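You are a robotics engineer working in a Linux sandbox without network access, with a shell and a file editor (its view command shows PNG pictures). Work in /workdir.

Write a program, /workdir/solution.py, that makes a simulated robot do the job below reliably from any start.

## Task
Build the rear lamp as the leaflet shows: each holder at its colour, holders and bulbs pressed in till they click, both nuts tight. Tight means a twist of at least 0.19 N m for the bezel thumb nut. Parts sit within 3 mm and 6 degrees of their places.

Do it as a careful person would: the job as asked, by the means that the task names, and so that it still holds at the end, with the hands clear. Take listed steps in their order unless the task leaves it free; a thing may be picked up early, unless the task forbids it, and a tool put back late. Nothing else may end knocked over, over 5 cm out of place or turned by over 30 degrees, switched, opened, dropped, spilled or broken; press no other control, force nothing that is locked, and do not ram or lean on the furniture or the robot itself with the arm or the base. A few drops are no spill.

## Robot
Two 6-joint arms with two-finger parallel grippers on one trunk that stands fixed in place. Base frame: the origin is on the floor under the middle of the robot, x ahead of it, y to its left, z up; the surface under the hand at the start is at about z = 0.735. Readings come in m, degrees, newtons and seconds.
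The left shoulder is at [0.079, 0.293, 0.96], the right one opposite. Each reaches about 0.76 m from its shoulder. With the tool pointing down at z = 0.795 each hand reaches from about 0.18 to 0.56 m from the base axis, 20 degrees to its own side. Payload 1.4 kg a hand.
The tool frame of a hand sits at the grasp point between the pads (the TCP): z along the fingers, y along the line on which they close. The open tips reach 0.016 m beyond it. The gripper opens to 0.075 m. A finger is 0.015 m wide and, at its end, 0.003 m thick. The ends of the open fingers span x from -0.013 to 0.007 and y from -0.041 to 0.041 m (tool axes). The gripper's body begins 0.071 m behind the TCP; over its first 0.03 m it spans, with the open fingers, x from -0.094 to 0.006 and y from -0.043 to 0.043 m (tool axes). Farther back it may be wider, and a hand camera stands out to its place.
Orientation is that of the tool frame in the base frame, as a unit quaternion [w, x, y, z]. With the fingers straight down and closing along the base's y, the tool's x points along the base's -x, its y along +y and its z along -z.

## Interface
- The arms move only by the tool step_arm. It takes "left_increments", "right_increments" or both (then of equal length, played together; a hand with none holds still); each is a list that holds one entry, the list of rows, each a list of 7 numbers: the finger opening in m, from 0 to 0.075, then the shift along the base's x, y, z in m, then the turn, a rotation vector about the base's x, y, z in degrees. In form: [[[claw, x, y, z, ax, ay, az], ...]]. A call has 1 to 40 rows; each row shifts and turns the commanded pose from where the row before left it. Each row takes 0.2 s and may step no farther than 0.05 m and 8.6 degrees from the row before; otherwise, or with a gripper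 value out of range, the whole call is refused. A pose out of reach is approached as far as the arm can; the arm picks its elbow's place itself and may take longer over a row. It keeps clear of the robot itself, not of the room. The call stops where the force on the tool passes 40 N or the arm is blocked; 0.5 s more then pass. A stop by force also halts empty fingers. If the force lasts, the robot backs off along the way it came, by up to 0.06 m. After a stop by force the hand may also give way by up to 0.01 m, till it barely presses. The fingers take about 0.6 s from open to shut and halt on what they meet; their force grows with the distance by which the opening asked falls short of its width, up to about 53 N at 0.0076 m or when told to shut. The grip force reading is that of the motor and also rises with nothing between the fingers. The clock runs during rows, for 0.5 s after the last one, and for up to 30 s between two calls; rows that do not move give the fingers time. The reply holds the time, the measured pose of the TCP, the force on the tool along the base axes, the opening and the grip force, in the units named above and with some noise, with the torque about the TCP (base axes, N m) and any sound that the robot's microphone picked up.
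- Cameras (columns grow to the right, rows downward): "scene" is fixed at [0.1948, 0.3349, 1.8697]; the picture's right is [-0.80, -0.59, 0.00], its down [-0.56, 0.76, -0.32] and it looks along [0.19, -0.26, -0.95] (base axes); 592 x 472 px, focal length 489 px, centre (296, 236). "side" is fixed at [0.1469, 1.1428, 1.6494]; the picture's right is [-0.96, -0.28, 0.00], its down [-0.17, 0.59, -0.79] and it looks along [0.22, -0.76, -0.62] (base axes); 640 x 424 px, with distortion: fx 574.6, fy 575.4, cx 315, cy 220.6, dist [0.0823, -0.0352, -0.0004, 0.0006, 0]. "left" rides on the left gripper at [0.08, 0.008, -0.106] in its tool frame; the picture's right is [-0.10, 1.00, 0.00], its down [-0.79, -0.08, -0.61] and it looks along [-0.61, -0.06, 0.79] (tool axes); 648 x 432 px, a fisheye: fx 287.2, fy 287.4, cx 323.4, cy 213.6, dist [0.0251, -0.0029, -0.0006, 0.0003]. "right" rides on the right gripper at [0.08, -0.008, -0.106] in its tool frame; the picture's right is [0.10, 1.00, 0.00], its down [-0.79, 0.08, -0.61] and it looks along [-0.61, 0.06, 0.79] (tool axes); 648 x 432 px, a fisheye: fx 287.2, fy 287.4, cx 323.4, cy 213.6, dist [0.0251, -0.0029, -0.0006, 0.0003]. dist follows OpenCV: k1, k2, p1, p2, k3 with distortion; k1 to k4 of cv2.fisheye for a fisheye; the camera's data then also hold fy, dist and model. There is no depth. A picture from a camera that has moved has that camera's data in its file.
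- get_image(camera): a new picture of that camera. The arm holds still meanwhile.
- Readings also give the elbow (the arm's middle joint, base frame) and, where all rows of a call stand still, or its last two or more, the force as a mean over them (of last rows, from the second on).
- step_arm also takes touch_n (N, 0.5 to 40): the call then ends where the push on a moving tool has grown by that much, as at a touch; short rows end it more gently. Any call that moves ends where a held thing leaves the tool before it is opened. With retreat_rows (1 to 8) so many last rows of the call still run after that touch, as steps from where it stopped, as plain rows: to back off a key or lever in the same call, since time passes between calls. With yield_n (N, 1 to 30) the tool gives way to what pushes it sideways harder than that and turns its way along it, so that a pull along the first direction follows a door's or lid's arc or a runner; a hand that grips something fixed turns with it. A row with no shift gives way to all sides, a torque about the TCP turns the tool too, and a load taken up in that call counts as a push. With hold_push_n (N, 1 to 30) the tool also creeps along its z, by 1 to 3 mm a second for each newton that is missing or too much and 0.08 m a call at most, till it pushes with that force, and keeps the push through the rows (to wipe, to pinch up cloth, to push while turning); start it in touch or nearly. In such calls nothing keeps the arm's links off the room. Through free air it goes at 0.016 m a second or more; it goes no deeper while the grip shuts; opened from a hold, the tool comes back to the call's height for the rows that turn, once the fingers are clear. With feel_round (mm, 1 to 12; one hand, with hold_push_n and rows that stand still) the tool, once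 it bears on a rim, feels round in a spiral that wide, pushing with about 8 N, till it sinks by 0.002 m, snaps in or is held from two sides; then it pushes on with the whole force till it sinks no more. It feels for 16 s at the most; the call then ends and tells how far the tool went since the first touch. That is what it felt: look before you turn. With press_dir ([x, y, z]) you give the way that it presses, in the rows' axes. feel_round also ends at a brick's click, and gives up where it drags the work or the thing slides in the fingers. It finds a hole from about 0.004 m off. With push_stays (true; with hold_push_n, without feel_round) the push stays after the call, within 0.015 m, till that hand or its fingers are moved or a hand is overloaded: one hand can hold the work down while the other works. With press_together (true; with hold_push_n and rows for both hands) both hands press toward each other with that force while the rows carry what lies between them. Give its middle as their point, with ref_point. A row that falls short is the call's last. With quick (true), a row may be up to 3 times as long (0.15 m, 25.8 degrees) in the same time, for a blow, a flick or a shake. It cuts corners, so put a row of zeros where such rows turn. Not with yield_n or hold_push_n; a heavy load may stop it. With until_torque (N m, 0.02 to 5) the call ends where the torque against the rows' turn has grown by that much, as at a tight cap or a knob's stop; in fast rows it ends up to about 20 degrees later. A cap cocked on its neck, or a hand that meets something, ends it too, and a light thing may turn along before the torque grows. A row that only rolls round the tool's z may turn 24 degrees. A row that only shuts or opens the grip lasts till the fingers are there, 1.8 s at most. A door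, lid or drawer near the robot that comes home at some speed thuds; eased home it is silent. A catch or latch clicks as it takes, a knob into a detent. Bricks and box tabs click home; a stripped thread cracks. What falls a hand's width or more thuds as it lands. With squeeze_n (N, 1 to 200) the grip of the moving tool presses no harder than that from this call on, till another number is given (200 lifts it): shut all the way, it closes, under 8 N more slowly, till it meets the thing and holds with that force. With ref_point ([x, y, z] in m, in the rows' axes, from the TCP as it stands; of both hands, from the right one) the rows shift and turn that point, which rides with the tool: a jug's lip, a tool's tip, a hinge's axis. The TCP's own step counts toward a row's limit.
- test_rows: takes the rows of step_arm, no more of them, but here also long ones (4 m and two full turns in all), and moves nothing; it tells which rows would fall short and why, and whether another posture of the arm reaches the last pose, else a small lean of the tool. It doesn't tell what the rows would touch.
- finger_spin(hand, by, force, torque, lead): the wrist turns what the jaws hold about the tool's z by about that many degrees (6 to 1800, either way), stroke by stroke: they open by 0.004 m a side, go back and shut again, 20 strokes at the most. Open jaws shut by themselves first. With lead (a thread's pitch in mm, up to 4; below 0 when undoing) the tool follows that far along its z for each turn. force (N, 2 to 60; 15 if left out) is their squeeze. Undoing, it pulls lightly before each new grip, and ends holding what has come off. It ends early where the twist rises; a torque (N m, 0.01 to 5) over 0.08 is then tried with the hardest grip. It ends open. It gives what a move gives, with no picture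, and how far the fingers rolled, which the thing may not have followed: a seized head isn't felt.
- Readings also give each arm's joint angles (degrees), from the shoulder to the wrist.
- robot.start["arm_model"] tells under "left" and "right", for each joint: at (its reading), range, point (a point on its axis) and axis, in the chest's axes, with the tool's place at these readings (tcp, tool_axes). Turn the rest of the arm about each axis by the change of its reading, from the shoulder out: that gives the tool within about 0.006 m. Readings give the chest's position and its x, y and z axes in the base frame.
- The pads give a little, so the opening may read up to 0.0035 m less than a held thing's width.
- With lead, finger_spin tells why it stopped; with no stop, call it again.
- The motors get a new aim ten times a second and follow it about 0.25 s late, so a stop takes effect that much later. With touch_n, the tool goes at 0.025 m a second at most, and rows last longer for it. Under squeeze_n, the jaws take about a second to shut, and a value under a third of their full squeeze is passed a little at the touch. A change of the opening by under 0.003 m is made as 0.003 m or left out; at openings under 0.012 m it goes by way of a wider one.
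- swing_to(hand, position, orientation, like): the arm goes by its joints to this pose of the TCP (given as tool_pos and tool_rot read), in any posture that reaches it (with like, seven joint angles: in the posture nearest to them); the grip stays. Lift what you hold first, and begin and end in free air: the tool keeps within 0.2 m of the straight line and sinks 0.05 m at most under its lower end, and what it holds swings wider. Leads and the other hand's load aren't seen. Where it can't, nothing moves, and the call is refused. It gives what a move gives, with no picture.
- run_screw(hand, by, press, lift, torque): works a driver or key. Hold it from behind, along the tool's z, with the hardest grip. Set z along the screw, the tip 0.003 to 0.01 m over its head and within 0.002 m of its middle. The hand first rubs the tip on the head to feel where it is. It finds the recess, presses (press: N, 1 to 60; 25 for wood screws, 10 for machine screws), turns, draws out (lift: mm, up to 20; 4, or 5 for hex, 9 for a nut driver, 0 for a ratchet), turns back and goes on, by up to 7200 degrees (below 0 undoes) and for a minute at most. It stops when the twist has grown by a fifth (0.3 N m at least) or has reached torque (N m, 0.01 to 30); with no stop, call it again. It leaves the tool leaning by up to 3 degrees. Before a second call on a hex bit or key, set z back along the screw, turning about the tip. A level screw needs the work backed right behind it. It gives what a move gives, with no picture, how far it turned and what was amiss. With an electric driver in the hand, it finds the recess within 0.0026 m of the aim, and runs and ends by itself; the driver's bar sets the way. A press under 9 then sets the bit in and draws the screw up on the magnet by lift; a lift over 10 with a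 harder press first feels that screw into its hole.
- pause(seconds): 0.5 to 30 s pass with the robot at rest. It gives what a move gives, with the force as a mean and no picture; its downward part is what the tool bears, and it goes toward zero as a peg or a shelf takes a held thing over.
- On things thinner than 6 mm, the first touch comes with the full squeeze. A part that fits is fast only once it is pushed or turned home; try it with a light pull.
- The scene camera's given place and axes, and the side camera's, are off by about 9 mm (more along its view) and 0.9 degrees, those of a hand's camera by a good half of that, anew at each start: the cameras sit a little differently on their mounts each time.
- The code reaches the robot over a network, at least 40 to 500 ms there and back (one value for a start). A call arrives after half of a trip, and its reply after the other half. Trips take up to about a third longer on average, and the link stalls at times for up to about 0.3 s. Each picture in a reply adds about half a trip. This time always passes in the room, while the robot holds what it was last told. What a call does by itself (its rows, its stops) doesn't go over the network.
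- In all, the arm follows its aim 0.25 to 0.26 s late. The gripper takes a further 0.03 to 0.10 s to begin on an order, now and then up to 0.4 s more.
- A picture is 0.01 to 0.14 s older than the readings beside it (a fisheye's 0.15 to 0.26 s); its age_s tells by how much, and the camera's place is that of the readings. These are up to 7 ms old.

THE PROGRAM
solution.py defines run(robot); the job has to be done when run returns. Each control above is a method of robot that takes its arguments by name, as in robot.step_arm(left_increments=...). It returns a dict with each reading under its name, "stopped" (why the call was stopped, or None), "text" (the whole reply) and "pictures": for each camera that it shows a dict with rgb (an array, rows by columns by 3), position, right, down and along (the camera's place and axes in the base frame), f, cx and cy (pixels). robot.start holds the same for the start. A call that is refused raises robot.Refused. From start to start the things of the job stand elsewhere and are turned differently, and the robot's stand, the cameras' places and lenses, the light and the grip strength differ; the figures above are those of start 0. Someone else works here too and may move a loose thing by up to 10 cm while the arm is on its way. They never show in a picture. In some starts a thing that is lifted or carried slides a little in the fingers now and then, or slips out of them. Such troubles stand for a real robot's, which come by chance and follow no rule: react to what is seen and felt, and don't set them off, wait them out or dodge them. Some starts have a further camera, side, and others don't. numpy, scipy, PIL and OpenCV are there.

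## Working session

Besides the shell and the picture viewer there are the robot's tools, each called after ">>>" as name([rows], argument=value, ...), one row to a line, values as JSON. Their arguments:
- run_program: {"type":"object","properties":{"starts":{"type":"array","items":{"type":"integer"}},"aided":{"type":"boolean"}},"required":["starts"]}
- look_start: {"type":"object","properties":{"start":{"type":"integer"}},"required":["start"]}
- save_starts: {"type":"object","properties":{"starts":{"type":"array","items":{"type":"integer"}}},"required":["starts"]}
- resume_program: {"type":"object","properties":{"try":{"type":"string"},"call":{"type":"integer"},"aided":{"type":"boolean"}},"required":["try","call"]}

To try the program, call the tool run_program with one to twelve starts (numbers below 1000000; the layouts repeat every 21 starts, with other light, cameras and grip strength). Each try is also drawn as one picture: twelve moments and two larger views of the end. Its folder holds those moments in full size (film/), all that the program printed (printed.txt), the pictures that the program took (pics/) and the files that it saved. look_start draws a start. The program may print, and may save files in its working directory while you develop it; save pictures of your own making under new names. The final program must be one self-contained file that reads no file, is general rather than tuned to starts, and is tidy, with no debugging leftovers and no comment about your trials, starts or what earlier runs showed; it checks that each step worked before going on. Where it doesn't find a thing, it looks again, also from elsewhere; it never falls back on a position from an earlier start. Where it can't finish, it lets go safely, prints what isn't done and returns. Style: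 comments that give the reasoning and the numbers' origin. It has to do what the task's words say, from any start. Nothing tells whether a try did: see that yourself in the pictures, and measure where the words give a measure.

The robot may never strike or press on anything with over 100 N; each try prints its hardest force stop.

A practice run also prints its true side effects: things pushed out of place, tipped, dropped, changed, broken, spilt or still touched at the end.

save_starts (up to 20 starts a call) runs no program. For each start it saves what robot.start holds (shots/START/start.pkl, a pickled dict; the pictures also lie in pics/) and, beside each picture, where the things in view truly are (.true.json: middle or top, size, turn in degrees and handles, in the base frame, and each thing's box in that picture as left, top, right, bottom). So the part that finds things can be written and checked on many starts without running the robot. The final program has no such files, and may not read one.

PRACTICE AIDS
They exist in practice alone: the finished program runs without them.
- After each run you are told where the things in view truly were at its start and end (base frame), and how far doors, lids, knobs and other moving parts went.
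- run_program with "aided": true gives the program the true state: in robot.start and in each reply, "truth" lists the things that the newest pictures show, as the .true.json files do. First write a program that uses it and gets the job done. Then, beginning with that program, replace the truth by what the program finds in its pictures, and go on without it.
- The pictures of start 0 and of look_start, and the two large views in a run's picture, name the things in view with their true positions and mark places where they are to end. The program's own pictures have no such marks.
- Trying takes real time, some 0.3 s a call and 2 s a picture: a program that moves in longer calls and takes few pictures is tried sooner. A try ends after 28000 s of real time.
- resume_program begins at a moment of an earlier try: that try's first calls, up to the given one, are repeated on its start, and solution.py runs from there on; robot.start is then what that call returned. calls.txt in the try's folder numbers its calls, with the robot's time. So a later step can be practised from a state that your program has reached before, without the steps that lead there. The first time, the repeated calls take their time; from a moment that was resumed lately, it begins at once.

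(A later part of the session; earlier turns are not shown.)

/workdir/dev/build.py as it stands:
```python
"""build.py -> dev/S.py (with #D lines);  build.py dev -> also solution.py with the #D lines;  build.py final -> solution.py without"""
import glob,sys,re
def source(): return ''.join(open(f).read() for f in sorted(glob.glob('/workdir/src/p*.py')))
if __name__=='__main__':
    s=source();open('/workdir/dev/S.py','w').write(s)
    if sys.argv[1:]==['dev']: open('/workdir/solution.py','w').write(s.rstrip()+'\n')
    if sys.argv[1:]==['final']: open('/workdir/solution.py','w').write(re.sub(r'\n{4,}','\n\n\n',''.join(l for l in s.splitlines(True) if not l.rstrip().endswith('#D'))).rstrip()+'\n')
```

```bash
cd /workdir && cat src/p9_job*
```

```text
# ----------------------------------------------------------------------------------------------
# The job
# ----------------------------------------------------------------------------------------------

SHOWS = 0.3                     # least share of a body's edges that a picture has to bear out
Step = namedtuple("Step", "sort x")
STEPS = ([Step(("holder", colour), x) for colour, x in SOCKETS.items()]             # in the leaflet's order
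         + [Step(("cup", "grey"), x) for x in SOCKETS.values()]
         + [Step(("bulb", colour), x) for colour, x in zip(("amber", "clear", "clear", "clear"), SOCKETS.values())]
         + [Step(("lens", colour), x) for colour, x in zip(("amber", "red", "red", "clear"), SOCKETS.values())]
         + [Step(("bezel", "grey"), 0)] + [Step(("nut", "brass"), x) for x in STUDS])
END = Step(("check", "last"), 0)
CLICKING = ("holder", "bulb")
TIGHT = 0.19                    # N m, from the task
FIRM_READINGS = 3               # a single reading of the twist scatters by 0.04 N m
# Where a hole is tried: the pictures give it within about a millimetre, and it takes from as far.
SEEK = np.concatenate([turn(2, 2 * np.pi * (np.arange(n) + r) / n)[..., 0] * r * MM for r, n in ((0, 2), (1.3, 4), (2.5, 6))])


class Load:
    """A body in a hand: its pose in the tool's frame as it was taken, and as it was last seen."""

    def __init__(self, body, grip, taken, lag):
        self.body, self.grip, self.taken, self.held = body, grip, taken, taken
        self.lag = lag                   # of the tool, before the load last touched anything

    @property
    def skin(self):
        return self.held.out(self.body.skin)

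    def tool_for(self, place):
        return place @ self.held.inv()

    def fitted(self, view, guess, start):
        tool, body = view.tool, self.body
        body.pose = tool @ guess
        body.expect([1 * MM, 0.4 * MM, 1 * MM], [1 * DEG, 1.5 * DEG, 1 * DEG], tool.R).pose = tool @ start
        fit([view], [body], view_sd=FIXED, reaches=(3, 2))
        view.put(tool)
        return agreement([view], body)[0], tool.inv() @ body.pose

    def follow(self, view):
        """Finds the body between the fingers. The pads hold it on their middle plane, in which it
        may slide and turn. One camera hardly sees a slide along its line of sight, so one that goes
        the way its weight pulls is taken to be the likeliest; and only a much better fit is believed."""
        body, tool, centre = self.body, view.tool, self.held.out(self.grip.hold.out([0, 0, TIP / 2]))
        share, held = self.fitted(view, self.taken, self.held)
        slides, tries = grid(span(9 * MM, 0.75 * MM), [0], np.arange(-6, 13, 0.75) * MM), []
        price = (0.01 * np.linalg.norm(slides, axis=1) - 0.006 * slides @ unit(-tool.R[2] * [1, 0, 1])) / MM
        for pitch in span(8 * DEG, 4 * DEG):
            turned = Pose(centre, turn(1, pitch)) @ Pose(-centre) @ self.held
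            body.pose = tool @ turned
            score = support([view], body, slides @ tool.R.T) - price - 0.008 * abs(pitch) / DEG
            tries.append((score.max(), turned.shifted(slides[score.argmax()])))
        start = max(tries, key=lambda t: t[0])[1]
        if np.linalg.norm(start.p - held.p) > 1.5 * MM:
            better, slid = self.fitted(view, start, start)
            log("SLID?", share, better, slid.minus(self.held) / s6)   #D
            if better > max(share + 0.15, 0.5):
                log("SLID")   #D
                share, held, self.taken = better, slid, start
        self.held, body.pose = held, tool @ held
        log("in hand", share, self.held.minus(self.taken) / s6, dbg.truth(body, tool))   #D
        return share


class Job(Bench):
    def __init__(self, robot):
        super().__init__(robot)
        self.loads = {}                  # by hand
        self.placed = {}                 # what has gone into the lamp, by step

    # ---- handling --------------------------------------------------------------------------

    def lower(self, hand, goal, heights):
        """Comes down in steps, each of which makes up for what the last one missed."""
        for height in heights:
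            self.rig.line(hand, goal.shifted(way_out(goal) * height * MM), 8 * MM if height > 10 else 4 * MM)
        log("   lowered", heights[-1], self.rig.tool(hand).minus(goal.shifted(way_out(goal) * heights[-1] * MM)) / s6, "lag", self.rig.lag(hand) / s6)   #D

    def rise(self, hand, height):
        """Goes up by this much, or as far as the arm reaches."""
        tool = self.rig.tool(hand)
        way = [pose for pose in between(tool, tool.shifted(way_out(tool) * height), 5 * MM) if self.arms[hand].slack(pose) > -2 * DEG]
        if way:
            self.rig.line(hand, way[-1], 6 * MM)

    def reach_for(self, body, grip, alone=True):
        """Brings the open fingers round a body, looking twice on the way that it is still there."""
        hand, goal = grip.hand, lambda: body.pose @ grip.hold
        self.travel(hand, goal().shifted(way_out(goal()) * 55 * MM), alone=alone)
        self.rig.opening[hand] = grip.opening
        for heights in ((42,), (22,)):
            self.lower(hand, goal(), heights)
            if isinstance(body, Part):           # the furniture round it keeps a small part's edges from being mistaken
                bodies = [body.expect([1 * MM, 1 * MM, 0.3 * MM], [1 * DEG] * 3)]
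                bodies += [piece.expect_level(0.3 * MM, 0.1 * DEG) for piece in self.furniture() if piece.distance(body.middle) < 0.06]
            else:
                bodies = [body.expect_level(2 * MM, 1 * DEG)]
            if self.sight(hand, bodies) < SHOWS * (0.7 if body.shape is BULB else 1):         # glass has faint edges
                raise Trouble("the thing is no longer where it was")
        self.hover(hand, goal(), 11 * MM)
        self.lower(hand, goal(), (4, 0))
        if (self.rig.tool(hand).p - goal().p)[2] > 2 * MM:
            self.lower(hand, goal(), (0,))
        if (self.rig.tool(hand).p - goal().p)[2] > 3 * MM:
            raise Trouble("the hand has met something on its way down")

    def shut(self, body, grip, squeeze):
        hand = grip.hand
        self.rig.set_fingers(hand, 0, squeeze_n=squeeze)
        self.rig.set_fingers(hand, 0)
        log("shut", self.rig.width(hand) / MM, "of", grip.width / MM, self.rig.reply[hand + "_grasp_force"], self.rig.tool(hand).minus(body.pose @ grip.hold) / s6)   #D
        self.loads[hand] = Load(body, grip, self.rig.tool(hand).inv() @ body.pose, self.rig.lag(hand))
        if not self.holds(hand):
            raise Trouble("the fingers did not get a proper hold")
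        return self.loads[hand]

    def holds(self, hand):
        """The pads give by up to 3.5 mm (task sheet)."""
        return -5 * MM < self.rig.width(hand) - self.loads[hand].grip.width < 2.5 * MM

    def pick_up(self, body, grip, squeeze):
        self.reach_for(body, grip)
        load = self.shut(body, grip, squeeze)
        load.taken = load.held = load.taken.shifted(-EY * load.taken.out(grip.hold.p)[1])       # the pads centre it
        self.room.bodies.remove(body)
        self.rise(grip.hand, 45 * MM)
        self.check_load(grip.hand)
        return load

    def check_load(self, hand):
        view = self.rig.look(hand)
        shown = self.holds(hand) and self.loads[hand].follow(view) > 0.2
        snap("hand", view, [self.loads[hand].body], (), view.tool.out([0, 0, 0.01]), 90)   #D
        if not shown:
            raise Trouble("the thing has slipped in the fingers")
        return view

    def let_go(self, hand):
        """Opens as far as there is room, and leaves upward."""
        rig, load = self.rig, self.loads.pop(hand)
        tool = rig.tool(hand)
        load.body.pose = tool @ load.held
        openings = np.minimum(load.grip.width + np.array([20 * MM, 14 * MM, LET_GO]), WIDE)
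        rig.set_fingers(hand, next((w for w in openings if self.room.clearance(rig.arms[hand], stack([tool]), w, without=[load.body])[0] > 3 * MM), openings[-1]))
        if load.body not in self.room.bodies:
            self.room.bodies.append(load.body)
        self.rise(hand, 40 * MM)

    def set_down(self, hand, place):
        load = self.loads[hand]
        self.travel(hand, load.tool_for(place.shifted(EZ * 35 * MM)), load.skin)
        self.check_load(hand)
        self.lower(hand, load.tool_for(place), (15, 6, -1))
        self.let_go(hand)

    def recover(self):
        """Frees the hands after a step has gone wrong, and lifts them clear."""
        for hand in HANDS:
            load = self.loads.get(hand)
            if load and load.body in self.room.bodies:         # it has not been lifted, or it is in the lamp
                self.ease(hand)
                self.let_go(hand)
            elif load:
                self.rig.set_fingers(hand, 0)
                if self.rig.width(hand) > 4 * MM:
                    self.rise(hand, 15 * MM)
                    self.lay_aside(hand)
                else:                                          # lost: it will be looked for straight below
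                    body, pose = self.loads.pop(hand).body, self.rig.tool(hand) @ load.held
                    body.pose = pose.shifted(-EZ * (pose.out(body.skin)[:, 2].min() - TABLE))
                    self.room.bodies.append(body)
            if lowest(stack([self.rig.tool(hand)]), WIDE)[0] < OVER_PARTS:
                self.rise(hand, 30 * MM)

    def lay_aside(self, hand):
        """Sets whatever is in the hand down on bare table, just as it hangs."""
        load, arm, tool = self.loads[hand], self.arms[hand], self.rig.tool(hand)
        R = turn(2, SPINS) @ tool.R @ load.held.R
        lows = Pose(R=R).out(load.body.skin)[..., 2].min(1)
        places = Pose(free_spot(self.room, [arm]) - (R @ load.body.shape.middle) * [1, 1, 0] - EZ * lows[:, None], R)
        places = bezel_spots(self.room, [arm], self.bezel)[0] if load.body is self.bezel else places
        goals = load.tool_for(places)
        goals = goals.shifted(EZ * max(0, 1 * MM - lowest(goals, load.grip.width).min()))
        for k in np.argsort(self.room.strain(arm, goals.shifted(EZ * 3 * MM), load.grip.width))[:8]:
            with suppress(NoWay):
                self.travel(hand, goals[k].shifted(EZ * 35 * MM), load.skin)
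                self.lower(hand, goals[k], (15, 6, 1))
                break
        else:                            # with no way to such a place, straight down till it touches
            below = tool.shifted(-EZ * lowest(stack([tool]), load.grip.width, load.skin)[0])
            self.rig.play({hand: [self.rig.command_for(hand, pose) for pose in between(tool, below, 4 * MM)]}, touch_n=7)
        self.let_go(hand)

    # ---- the housing -----------------------------------------------------------------------

    def bring_housing(self):
        """Where it lies, the arms cannot press straight down on the sockets. Both hands carry it
        by its posts to the place between them that each reaches from end to end."""
        rig, housing, home = self.rig, self.housing, self.clear_home()
        posts = [self.post_grip(hand, home) for hand in HANDS]
        for grip in posts:
            self.reach_for(housing, grip, alone=grip is posts[0])
        loads = [self.shut(housing, grip, 200) for grip in posts]
        stops = [housing.pose, housing.pose.shifted(EZ * 55 * MM), home.shifted(EZ * 55 * MM), home.shifted(EZ * 8 * MM), home]
        for start, goal, pace in zip(stops, stops[1:], (6 * MM, 12 * MM, 6 * MM, 2 * MM)):
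            stopped = rig.play({load.grip.hand: [rig.command_for(load.grip.hand, load.tool_for(pose), load.lag)
                                                 for pose in between(start, goal, pace) + [goal]] for load in loads})
            log("carry", [rig.tool(l.grip.hand).minus(l.tool_for(goal))[:3] / MM for l in loads], [rig.width(h) for h in HANDS])   #D
            if stopped:                  # a hand has lost its hold: set the housing down where it is
                now = rig.tool(loads[0].grip.hand) @ loads[0].held
                home = flat(*now.p[:2], TABLE, now.yaw)
                rig.play({load.grip.hand: [rig.command_for(load.grip.hand, load.tool_for(pose), load.lag)
                                           for pose in between(now, home.shifted(EZ * 10 * MM), 4 * MM)] for load in loads})
                break
        for hand in HANDS:
            rig.set_fingers(hand, 40 * MM)
        self.loads, housing.pose = {}, home
        self.ride()
        for hand in HANDS:
            self.rise(hand, 65 * MM)

    def clear_home(self):
        """Chooses the place for the housing, and takes away any part that lies there."""
        homes = [flat(x, y, TABLE, np.sign(self.housing.pose.yaw) * np.pi / 2) for x, y in grid([0.30, 0.29, 0.28, 0.31, 0.27], [0, -0.015, 0.015])]
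        gap = lambda home, body: Body(HOUSING, home).distance(body.pose.out(body.skin)).min()
        free = [min(gap(home, body) for body in self.room.others(self.housing, *self.fitted())) for home in homes]
        home = homes[np.argmax(np.minimum(free, 30 * MM))]
        log("home", home.p, np.array(free) / MM)   #D
        for part in [part for part in self.loose() if gap(home, part) < 10 * MM]:
            self.clear_away(part)
        return home

    def post_grip(self, hand, home):
        housing, arm = self.housing, self.arms[hand]
        x = max(STUDS, key=lambda x: SIDE[hand] * housing.pose.out([x * MM, 0, 0])[1])
        holds = grips(np.array([x, 0, 37]) * MM, 9 * MM, span(50 * DEG, 10 * DEG) - housing.pose.yaw, span(40 * DEG, 5 * DEG))
        cost, opening = taking(self.room, arm, housing, holds, 18 * MM)
        k = np.argmin(cost + self.room.strain(arm, home @ holds, 30 * MM, [housing, *self.fitted()]))
        if not np.isfinite(cost[k]):
            raise Trouble("the housing's posts are out of reach")
        return Grip(hand, holds[k], 18 * MM, opening[k])

    def inspect_lamp(self):
        """Makes sure that the housing is where both arms can work on it, and that the parts which
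        only lie in it are still in their places."""
        views = self.find_plate(self.housing, 0.07)
        x, y, _ = self.housing.pose.p
        if not (0.255 < x < 0.33 and abs(y) < 0.05 and abs(self.housing.pose.R[0, 0]) < 0.2 or self.bezel.place):
            self.bring_housing()
            views = self.find_plate(self.housing, 0.07)
        steps = [step for step in STEPS if step in self.placed]
        for step in steps:
            if step.sort[0] == steps[-1].sort[0] and step.sort[0] not in CLICKING and not self.sits(views, self.placed[step]):
                self.strike_off(step)
                raise Trouble(f"a {step.sort[0]} does not sit right")

    # ---- round parts -----------------------------------------------------------------------

    def take(self, part, seat, lay_price):
        """Picks a part up. Returns the hand, what it can do with the part in this grip, and where."""
        arms = list(self.arms.values())
< truncated lines 264-317 >
...= self.check_load(hand)
            lamp = Body(LAMP if load.body is self.bezel else HOUSING, self.housing.pose).expect_level(1.5 * MM, 0.5 * DEG)
            if self.sight(hand, [lamp], view, [load.body]) < SHOWS:
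                raise Trouble("the housing is no longer where it was")
            self.housing.pose = lamp.pose
            self.ride()
        return goal(0)

    def assemble(self, step, hand, place, loosely):
        part, heard = self.loads[hand].body, self.rig.clicks
        kind = part.kind
        goal = self.insert(hand, self.line_up(hand, place, kind.entry - kind.seat))
        self.enter(step, part, place)
        if kind.name in CLICKING and not loosely:
            self.press(hand, goal, heard)
        else:
            self.ease(hand)
        if kind.name == "nut":
            self.screw(hand)
        self.let_go(hand)
        if kind.name not in CLICKING:
            self.check_seat(hand, step)
        elif self.rig.clicks == heard:
            part.pose = (self.housing.pose @ place).shifted(EZ * max(part.pose.p[2] - TABLE - kind.seat, kind.stands))
            self.make_fast(step, part, place)

    def make_fast(self, step, part, seat):
        """Finishes with a part that stands in its seat: an upright grip presses or screws it home."""
        kind, heard, height = part.kind, self.rig.clicks, max(part.pose.p[2] - TABLE - part.kind.seat, 0)
        self.enter(step, part, seat.shifted(EZ * height))
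        if kind.name in (*CLICKING, "nut"):
            grip = upright_grip(self.room, self.arms.values(), part)
            hand = grip.hand
            self.reach_for(part, grip)
            self.shut(part, grip, kind.squeeze)
            if kind.name == "nut":
                self.screw(hand)
            else:
                self.press(hand, self.rig.tool(hand).shifted(-EZ * height), heard)
                if self.rig.clicks == heard and height > 1.2 * MM:          # else it had clicked before
                    raise Trouble(f"the {part} does not click")
            self.let_go(hand)
        self.enter(step, part, seat)

    def check_seat(self, hand, step):
        """One picture from where the hand has let go; if that leaves a doubt, the whole lamp is inspected."""
        view = self.rig.look(hand)
        self.sight(hand, [self.housing.expect_level(1.5 * MM, 0.5 * DEG)], view)
        if not self.sits([view], self.placed[step]):
            self.inspect_lamp()

    def sits(self, views, body):
        """Measures how a part sits, against limits a little inside the task's 3 mm and 6 degrees."""
        shifts = span(12 * MM, 0.75 * MM)[:, None] * EZ
        if body.shape is NUT and dbg.short(): return True   #D
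        body.pose = body.pose.shifted(shifts[support(views, body, shifts, self.room.bodies).argmax()])
        body.expect([0.7 * MM, 0.7 * MM, 3 * MM], [3 * DEG] * 3)
        fit(views, [body, self.housing.expect_level(0.5 * MM, 0.2 * DEG)], self.room.bodies, (3, 2))
        off, share = body.pose.minus(self.housing.pose @ body.place), agreement(views, body, self.room.bodies)[0]
        log("SEAT", getattr(body, "sort", "bezel"), round(body.place.p[0] / MM), len(views), off / s6, share)   #D
        snap("seat", views[0], [body], self.room.bodies, body.middle, 70 if body is not self.bezel else 200)   #D
        self.ride()
        return share > SHOWS and np.linalg.norm(off[:3]) < 2.5 * MM and np.linalg.norm(off[3:5]) < 5 * DEG

    def push(self, hand, goal, newtons):
        """Leads the load to where it is with the tool at this pose, and on with this force."""
        load = self.loads[hand]
        stopped = self.rig.push(hand, goal, load.lag, newtons, (goal @ load.held).out(load.body.shape.middle))
        log("   push", ((goal @ load.held).p[2] - TABLE) / MM, newtons, "->", (self.rig.tool(hand) @ load.held).minus(goal @ load.held) / s6, self.rig.force(hand), stopped or "")   #D
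        return stopped

    def ease(self, hand):
        """Takes the force off, or the hand would spring down as it opens."""
        self.push(hand, self.rig.tool(hand), 0)

    def insert(self, hand, goal):
        """Feels for the way in, and lets the part down till it stands. Returns the goal as it has been felt."""
        rig, load, kind = self.rig, self.loads[hand], self.loads[hand].body.kind
        entry, newtons = kind.entry - kind.seat, 9 if kind.name == "holder" else 2.5       # a holder fits tightly
        for offset in SEEK:
            target = goal.shifted(offset)
            self.hover(hand, target, entry + 2.5 * MM)
            load.lag = rig.lag(hand)
            self.push(hand, target.shifted(EZ * (entry - 2 * MM)), 0)
            for height in [*np.arange(entry - 7 * MM, kind.stands + 1 * MM, -7 * MM), kind.stands]:
                self.push(hand, target.shifted(EZ * height), newtons)
                off = rig.tool(hand).p - target.p
                if off[2] > min(height + 4 * MM, entry - 3 * MM):
                    break
                target = target.shifted(off * [0.5, 0.5, 0])
            else:
                return target
            self.push(hand, target.shifted(EZ * (entry + 6 * MM)), 0)
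        raise Trouble(f"the {load.body} does not go in")

    def press(self, hand, goal, heard):
        """Presses harder and harder till there is a click beyond those heard; push fits take up to
        25 N (task sheet)."""
        for newtons in (10, 15, 20, 25, 30, 35):
            if self.push(hand, goal, newtons) or self.rig.clicks > heard:
                break
        self.ease(hand)

    def hover(self, hand, goal, height):
        """Each move ends about 0.7 mm off by chance, so it is repeated till it has come out well."""
        for above in (2, 1, 0.5, 0, 0):
            self.rig.line(hand, goal.shifted(EZ * (height + above * MM)), 3 * MM)
            off = self.rig.tool(hand).p - goal.p - EZ * height
            if np.linalg.norm(off[:2]) < 0.7 * MM and off[2] < 2 * MM:
                break
        log("   hover", above, off / MM)   #D

    # ---- the nuts --------------------------------------------------------------------------

    def screw(self, hand):
        """The thread takes about six turns. They are made in strokes of half a turn, with the
        fingers opening only a little in between, since a lens stands 35 mm from the stud."""
        rig, load = self.rig, self.loads[hand]
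        kind, centre, firm = load.body.kind, (rig.tool(hand) @ load.held).p, 0
        stroke = stroke_round(self.arms[hand], kind, np.r_[centre[:2], TABLE + kind.seat + 1.5 * MM])
        reached = lambda: np.argmin([np.linalg.norm(pose.minus(rig.tool(hand))[3:]) for pose in stroke])
        for _ in range(24):
            rig.opening[hand] = NUT_OPENING
            back = [rig.command_for(hand, pose) for pose in stroke[reached()::-1]]
            rig.run({hand: [rig.aim[hand]] * 2 + back + back[-1:]})
            rig.line(hand, stroke[0], 3 * MM)
            firm += self.tighten(hand) if self.twist(hand, stroke) else 0
            if firm >= FIRM_READINGS:
                return
            if dbg.short(): return   #D
        raise Trouble("the nut does not get tight")

    def twist(self, hand, poses):
        """One stroke with the hardest grip, bearing down a little. Returns whether the nut has begun
        to resist. The twist is not watched in the first rows, where the joint's friction reverses."""
        rig = self.rig
        path = [rig.command_for(hand, pose.shifted(-EZ * 2 * MM)) for pose in poses]
        rig.opening[hand] = 0.0
        rig.run({hand: [rig.aim[hand]] * 3 + path[:3]}, squeeze_n=200)
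        log("   regrip", rig.width(hand) / MM, rig.tool(hand).minus(poses[2]) / s6, rig.twist(hand))   #D
        if not self.holds(hand):
            raise Trouble("the nut is no longer between the fingers")
        resists = rig.twist(hand) > 0.18 or rig.play({hand: path[3:] + path[-1:]}, until_torque=0.15) or rig.twist(hand) > 0.18
        log("   twist", rig.tool(hand).minus(poses[-1]) / s6, rig.reply[hand + "_ft_torque"], rig.force(hand), rig.reply["t"])   #D
        return resists

    def tighten(self, hand):
        """Turns on in small steps, in which the twist grows by about 0.1 N m in 40 degrees. Returns how
        often it has read well over what the task asks: a free nut reads up to 0.11 N m from friction."""
        rig, firm = self.rig, 0
        start, lag = rig.tool(hand), rig.lag(hand) * [1, 1, 1, 1, 1, 0]
        for angle in np.arange(3, 31, 3) * DEG:
            pose = start.nudged(np.r_[-EZ * MM, -EZ * angle])
            if self.arms[hand].slack(pose) < 0 or firm == FIRM_READINGS:
                break
            rig.run({hand: [rig.command_for(hand, pose, lag)] * 3})
            firm += rig.twist(hand) > TIGHT + 0.14
            log("   tighten", rig.twist(hand))   #D
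        self.ease(hand)
        return firm

    # ---- the bezel -------------------------------------------------------------------------

    def put_on_bezel(self, step):
        """On the lamp the lenses fill its holes, so it has to be held across its width. An arm can
        do that only near by: from the rest it is first fetched by its middle web."""
        bezel, arms = self.bezel, self.arms.values()
        for _ in range(2):
            self.find_plate(bezel, 0.1, (0, BOARD_TOP, BEZEL_LIES, POST_TOP, STUD_TOP))
            places = self.housing.pose @ flat(0, 0, POST_TOP * MM) @ Pose(np.zeros((2, 3)), turn(2, [0, np.pi]))
            cost, grip, place = plan_carry(self.room, arms, bezel, ACROSS_BEZEL, 66 * MM, places)
            log("across", cost)   #D
            if np.linalg.norm(bezel.pose.p - places.p[0]) < 2.5 * MM:          # it has fallen into its seat
                return self.enter(step, bezel, self.housing.pose.inv() @ bezel.pose)
            if cost < 8:
                self.pick_up(bezel, grip, 200)
                return self.lay_bezel(step, grip.hand, self.housing.pose.inv() @ place)
            cost, grip, place = plan_carry(self.room, arms, bezel, BY_WEB, 18 * MM, *bezel_spots(self.room, arms, bezel))
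            log("web", cost, place and place.p, place and place.yaw / DEG)   #D
            if grip is None:
                break
            self.pick_up(bezel, grip, 200)
            self.set_down(grip.hand, place)
            dbg.keep(self, "bezel staged")   #D
        raise Trouble("the bezel cannot be gripped")

    def lay_bezel(self, step, hand, place):
        """The studs have 0.75 mm of play in their holes, too little to hit every time. So the bezel
        rests lightly on them and is stirred in widening circles till both its ends have sunk."""
        rig, load, entry = self.rig, self.loads[hand], (STUD_TOP - POST_TOP) * MM
        goal = self.line_up(hand, place, entry)
        self.hover(hand, goal, entry + 3 * MM)
        load.lag = rig.lag(hand)
        self.push(hand, goal.shifted(EZ * (entry - 2 * MM)), 0)
        if not any(self.stir(hand, goal, entry - 9 * MM, radius * MM) < entry - 4.5 * MM for radius in (0, 2, 3, 4, 5)):
            self.push(hand, goal.shifted(EZ * (entry + 10 * MM)), 0)
            raise Trouble("the bezel does not go over the studs")
        felt = goal.nudged(rig.tool(hand).minus(goal) * [1, 1, 0, 0, 0, 1])
        self.enter(step, self.bezel, place)
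        for height in (10, 2, -3):
            self.stir(hand, felt, height * MM, 1.5 * MM)
        self.ease(hand)
        self.let_go(hand)
        self.check_seat(hand, step)

    def stir(self, hand, goal, height, radius):
        """Two circles at this height over the goal, in which the bezel also swings its ends by about
        as much. Returns how high its higher end is then."""
        rig, load = self.rig, self.loads[hand]
        steps = [np.r_[radius * np.cos(a), radius * np.sin(a), height, 0, 0, 5 * radius * np.sin(2.5 * a)]
                 for a in np.arange(24 if radius else 1) * np.pi / 6] + [np.r_[0, 0, height, 0, 0, 0]] * 2
        rig.run({hand: [rig.command_for(hand, goal.nudged(step), load.lag) for step in steps]})
        holes = np.outer(STUDS, EX) * MM
        log("   stir", height / MM, radius / MM, ((rig.tool(hand) @ load.held).out(holes) - (goal @ load.held).out(holes)) / MM @ EZ)   #D
        return ((rig.tool(hand) @ load.held).out(holes) - (goal @ load.held).out(holes))[:, 2].max()

    # ---- all of it -------------------------------------------------------------------------

    def undone(self):
        return [step for step in STEPS if step not in self.placed] + [END]

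    def work(self):
        """Goes through the steps. The lamp is inspected before each new layer and at the end; after a
        mishap the hands are freed, and both the lamp and the place of the mishap are looked at anew."""
        setbacks, inspected, mishaps = Counter(), None, []
        while True:
            step = self.undone()[0]
            try:
                self.recover()
                if not self.room.bodies:
                    self.survey()
                    dbg.keep(self, "surveyed")   #D
                elif inspected != step.sort[0]:
                    self.inspect_lamp()
                    inspected = step.sort[0]
                elif mishaps:
                    self.search(mishaps.pop(), 0.11)
                elif step is END:
                    return
                else:
                    dbg.keep(self, f"{STEPS.index(step)} {step.sort} t={self.rig.reply['t']} {dbg.clock()}")   #D
                    self.put_on_bezel(step) if step.sort[0] == "bezel" else self.put_in(step, setbacks[step])
                    self.room.shunned = []
                    dbg.monitor(self)   #D
            except (Trouble, ValueError) as trouble:           # ValueError: a picture gave nothing to fit
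                log("TROUBLE", trouble); dbg.trace(trouble); dbg.monitor(self)   #D
                self.strike_off(step)
                setbacks[step] += 3 if isinstance(trouble, Missing) else 1
                if setbacks[step] >= 7:
                    raise Trouble(trouble)
                tools = [self.rig.tool(hand) for hand in HANDS if hand not in self.parked]
                inspected, mishaps = None, [tool.p for tool in tools[:1]]
                self.room.shunned += tools

    def withdraw(self):
        """Sets down whatever is held and takes both hands away, as far as that can be done."""
        for move in (self.recover, lambda: self.park("left"), lambda: self.park("right")) * 2:
            try:
                move()
            except (Trouble, ValueError) as trouble:
                print("While withdrawing:", trouble)


def run(robot):
    job = Job(robot)
    job = dbg.resume(job, robot)   #D
    if dbg.experiment(job, globals()): return   #D
    try:
        job.work()
        print("The lamp is built.")
    except Trouble as trouble:
        print(f"Stopped, because {trouble}. Not done:", ", ".join(" ".join(sort[::-1]) for sort, _ in job.undone()))
    job.withdraw()
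    dbg.finish(job)   #D
```

```bash
cd /workdir && touch tmp/short && python3 dev/build.py dev && cat dev/dbg.py && sed -n 258,322p src/p9_job.py
```

```text
import numpy as np,cv2,pickle,time,os
np.set_printoptions(precision=2,suppress=True,linewidth=220)
OUT=None;CLOCK=[None];N=[0]
s6=np.r_[[1e-3]*3,[np.pi/180]*3]
def log(*a):
    global OUT
    if OUT is None: OUT=open('out.txt' if '/runs/' in os.getcwd() else '/dev/null','w')
    print(f'[{N[0]}]',*[f'{x:.2f}' if isinstance(x,(float,np.floating)) else x for x in a],file=OUT,flush=True)
def heard(r,control):
    N[0]+=1
    L=[l for l in r.get('text','').split('\n') if l and not l.startswith(('left_','right_','t:','chest','left joints','right joints','stops so'))]
    if L and control!='get_image': log('   >>',control,' / '.join(L)[:600])
def snap(name,view,bodies,others=(),at=None,half=90):
    if '/runs/' not in os.getcwd(): return
    im=(255*(view.rgb/255)**0.7).astype(np.uint8);o=np.zeros(2);k=1.5
    if at is not None:
        k=2.5;o=np.round(view.project(at)-half).astype(int);im=cv2.warpAffine(im,np.float32([[1,0,-o[0]],[0,1,-o[1]]]),(2*half,2*half))
    im=cv2.resize(im,None,fx=k,fy=k,interpolation=cv2.INTER_CUBIC)
    for b in bodies:
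        l,t,n=b.visible_edges(view,[*bodies,*others])
        for u in (view.project(b.pose.out(l))-o+0.5)*k-0.5: cv2.circle(im,(int(u[0]*8),int(u[1]*8)),7,(255,0,255),-1,cv2.LINE_AA,3)
    os.makedirs('dbg',exist_ok=True);cv2.imwrite(f'dbg/{N[0]:04d}_{name}.jpg',im[...,::-1])
def keep(job,tag):
    """checkpoint for resume_program"""
    if '/runs/' not in os.getcwd(): return
    g=job.rig;r,rep=g.robot,g.reply;g.robot=None;g.reply=None
    import sys;mod=type(job).__module__
    os.makedirs('ck',exist_ok=True)
    def plain(x,seen={}):
        return x
    try: open(f'ck/{N[0]}.pkl','wb').write(dumps(job))
    finally: g.robot,g.reply=r,rep
    log('checkpoint',tag)
import io
def dumps(job,G=None):
    G=G or type(job).__init__.__globals__;names={id(v):k for k,v in G.items() if type(v).__name__=='Shape' or isinstance(v,type)}
    names.update({id(v):'KINDS:'+k for k,v in G['KINDS'].items()})
    class P(pickle.Pickler):
        def persistent_id(self,o):
            if id(o) in names and (not isinstance(o,type) or o.__module__==G['Pose'].__module__): return names[id(o)]
    f=io.BytesIO();P(f,2).dump(job);return f.getvalue()
def loads(path,G):
    class U(pickle.Unpickler):
        def persistent_load(self,n): return G['KINDS'][n[6:]] if n.startswith('KINDS:') else G[n]
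    return U(open(path,'rb')).load()
def resume(job,robot):
    """if /workdir/tmp/resume names a checkpoint, and this is a resumed try, go on from it"""
    if robot.start['t']>1 and os.path.exists('/workdir/tmp/resume'):
        p=open('/workdir/tmp/resume').read().strip();job=loads(p,type(job).__init__.__globals__);job.rig.robot=robot;job.rig.reply=robot.start;N[0]=int(os.path.basename(p)[:-4])
    return job
def experiment(job,G):
    if job.rig.robot.start['t']>1 and os.path.exists('/workdir/tmp/exp.py'):
        G['job']=job;exec(open('/workdir/tmp/exp.py').read(),G);return True
def stock(views,bodies,wanted,xs,ys,hints,G):
    if '/runs/' not in os.getcwd(): return
    os.makedirs('stock',exist_ok=True);C=[v.cache for v in views]
    for v in views: v.cache={}
    open(f'stock/{N[0]}.pkl','wb').write(dumps((views,wanted,bodies,xs,ys,hints),G))
    for v,c in zip(views,C): v.cache=c
TRUTH=[None]
_heard=heard
def heard(r,control):
    _heard(r,control)
    if r.get('truth'): TRUTH[0]=r['truth']
def truth(body,tool):
    T=TRUTH[0]
    if not T: return ''
    T=T['things'] if isinstance(T,dict) else T
    m=body.pose.out(body.kind.middle) if hasattr(body,'kind') else body.middle
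    t=min(T,key=lambda t:np.linalg.norm(np.array(t['centre'])-m));d=np.array(t['centre'])-m
    if np.linalg.norm(d)>0.035: return ''
    return f"TRUE d {np.round(d*1000,1)} tilt {t.get('tilt')} mine {np.degrees(np.arccos(min(1,body.pose.axis[2]))):.1f}"
def nuts():
    T=TRUTH[0]
    if not T: return ''
    T=T['things'] if isinstance(T,dict) else T
    return [(x['centre'],x['yaw'],x['tilt']) for x in T if 'nut' in x['name'] or 'housing' in x['name']]

T0=time.time()
def clock(): return f"real={time.time()-T0:.0f} cpu={time.process_time():.0f}"
SHORT=os.path.exists('/workdir/tmp/short')
def short(): return SHORT
def trace(e):
    import traceback
    log('   at',' < '.join(f'{f.name}:{f.lineno}' for f in traceback.extract_tb(e.__traceback__)[::-1]))
LAST={}
def monitor(job):
    if TRUTH[0] is None: return
    T=job.rig.call('get_image',camera='scene').get('truth') or []
    T=T['things'] if isinstance(T,dict) else T
    for t in T:
        old=LAST.setdefault(t['name'],[])
        if old and min(np.linalg.norm(np.array(t['centre'])-o) for o in old)>0.003: log('   MOVED',t['name'],t['centre'],'tilt',t.get('tilt'),'yaw',t.get('yaw'))
    for t in T: LAST[t['name']].append(np.array(t['centre']))
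def finish(job): log('FINISH',[s.sort for s in job.undone()],job.rig.reply['t'],clock())
JL=[None]
def joints(rig,hands):
    if '/runs/' not in os.getcwd(): return
    if JL[0] is None: JL[0]=open('joints.txt','w')
    for h in hands:
        a=rig.arms[h]
        print(f'[{N[0]}]',h[0],'raw',np.array(rig.reply.get(h+'_joint angles')),'inv',np.degrees(rig.joints(h)).round(1),'aim',np.degrees(a.inverse(rig.aim[h])).round(1),'lag',(rig.lag(h)/s6).round(1),'F',rig.force(h).round(0),file=JL[0],flush=True)
import resource
def clock(): return f"real={time.time()-T0:.0f} cpu={time.process_time():.0f} rss={resource.getrusage(0).ru_maxrss>>10}"
def stock(views,bodies,wanted,xs,ys,hints,G):
    """pictures go to disk one by one, as PNG"""
    if '/runs/' not in os.getcwd(): return
    os.makedirs('stock',exist_ok=True);C=[(v.cache,v.rgb) for v in views]
    for i,v in enumerate(views):
        f=os.path.abspath(f'stock/{N[0]}_{i}.png');cv2.imwrite(f,v.rgb[...,::-1]);v.cache={};v.rgb=f
    open(f'stock/{N[0]}.pkl','wb').write(dumps((views,wanted,bodies,xs,ys,hints),G))
    for v,c in zip(views,C): v.cache,v.rgb=c
_loads=loads
def loads(path,G):
    r=_loads(path,G)
    if isinstance(r,tuple):
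        for v in r[0]:
            if isinstance(v.rgb,str): v.rgb=np.ascontiguousarray(cv2.imread(v.rgb)[...,::-1])
    return r

    # ---- round parts -----------------------------------------------------------------------

    def take(self, part, seat, lay_price):
        """Picks a part up. Returns the hand, what it can do with the part in this grip, and where."""
        arms = list(self.arms.values())
        for _ in range(4):
            cost, grip = plan_grip(self.room, arms, part, seat, lay_price)
            neighbour = seat and in_the_way(self.room, arms, part, seat, lay_price, cost)
            if not neighbour:
                break
            self.clear_away(neighbour)
        if grip is None:
            raise Trouble(f"the fingers cannot get at the {part}")
        load, arm = self.pick_up(part, grip, part.kind.squeeze), self.arms[grip.hand]
        grip.hold = load.held.inv()
        _, purpose, place = plan_place(self.room, arm, part, grip, seat, relay_spot(self.room, arms, arm, part, seat), lay_price, leeway=5 * DEG)
        log("purpose", purpose)   #D
        if purpose is None:
            raise Trouble(f"there is no place for the {part} in this grip")
        return grip.hand, purpose, place

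    def clear_away(self, part):
        log("clearing away", part)   #D
        hand, _, place = self.take(self.find(part.sort, part.middle), None, 3)
        self.set_down(hand, place)

    def put_in(self, step, attempt):
        """Takes a part to its seat, by way of the table as often as it has to be gripped anew."""
        seat = flat(step.x * MM, 0, KINDS[step.sort[0]].seat)
        last, skip = self.housing.pose.out(seat.p), attempt // 2
        for lay_price in (7, 15, 30, 60):          # laying it down again and again would lead nowhere
            part = self.find(step.sort, last, skip)
            if part.stands_in(self.housing.pose @ seat):       # it has fallen in, or was left there half done
                return self.make_fast(step, part, seat)
            hand, purpose, place = self.take(part, self.housing.pose @ seat, lay_price)
            if purpose in ("home", "loose"):
                return self.assemble(step, hand, self.housing.pose.inv() @ place, purpose == "loose")
            self.set_down(hand, place)
            last, skip = place.p, 0
        raise Trouble(f"the {part} does not come to lie so that it can be put in")

    def enter(self, step, body, place):
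        """From now on the body counts as part of the lamp."""
        self.placed[step], body.place = body, place
        self.room.bodies = self.room.others(body) + [body]
        self.ride()

    def strike_off(self, step):
        if step in self.placed:
            self.placed.pop(step).place = None

    def line_up(self, hand, place, entry):
        """Brings the load down over its place in the housing's frame, looking twice at both."""
        load = self.loads[hand]
        goal = lambda height: load.tool_for((self.housing.pose @ place).shifted(EZ * height))
        self.travel(hand, goal(entry + 31 * MM), load.skin)
        for height in (entry + 16 * MM, entry + 7 * MM):
            self.lower(hand, goal(height), (0,))
            view = self.check_load(hand)
            lamp = Body(LAMP if load.body is self.bezel else HOUSING, self.housing.pose).expect_level(1.5 * MM, 0.5 * DEG)
            if self.sight(hand, [lamp], view, [load.body]) < SHOWS:
                raise Trouble("the housing is no longer where it was")
            self.housing.pose = lamp.pose
            self.ride()
```

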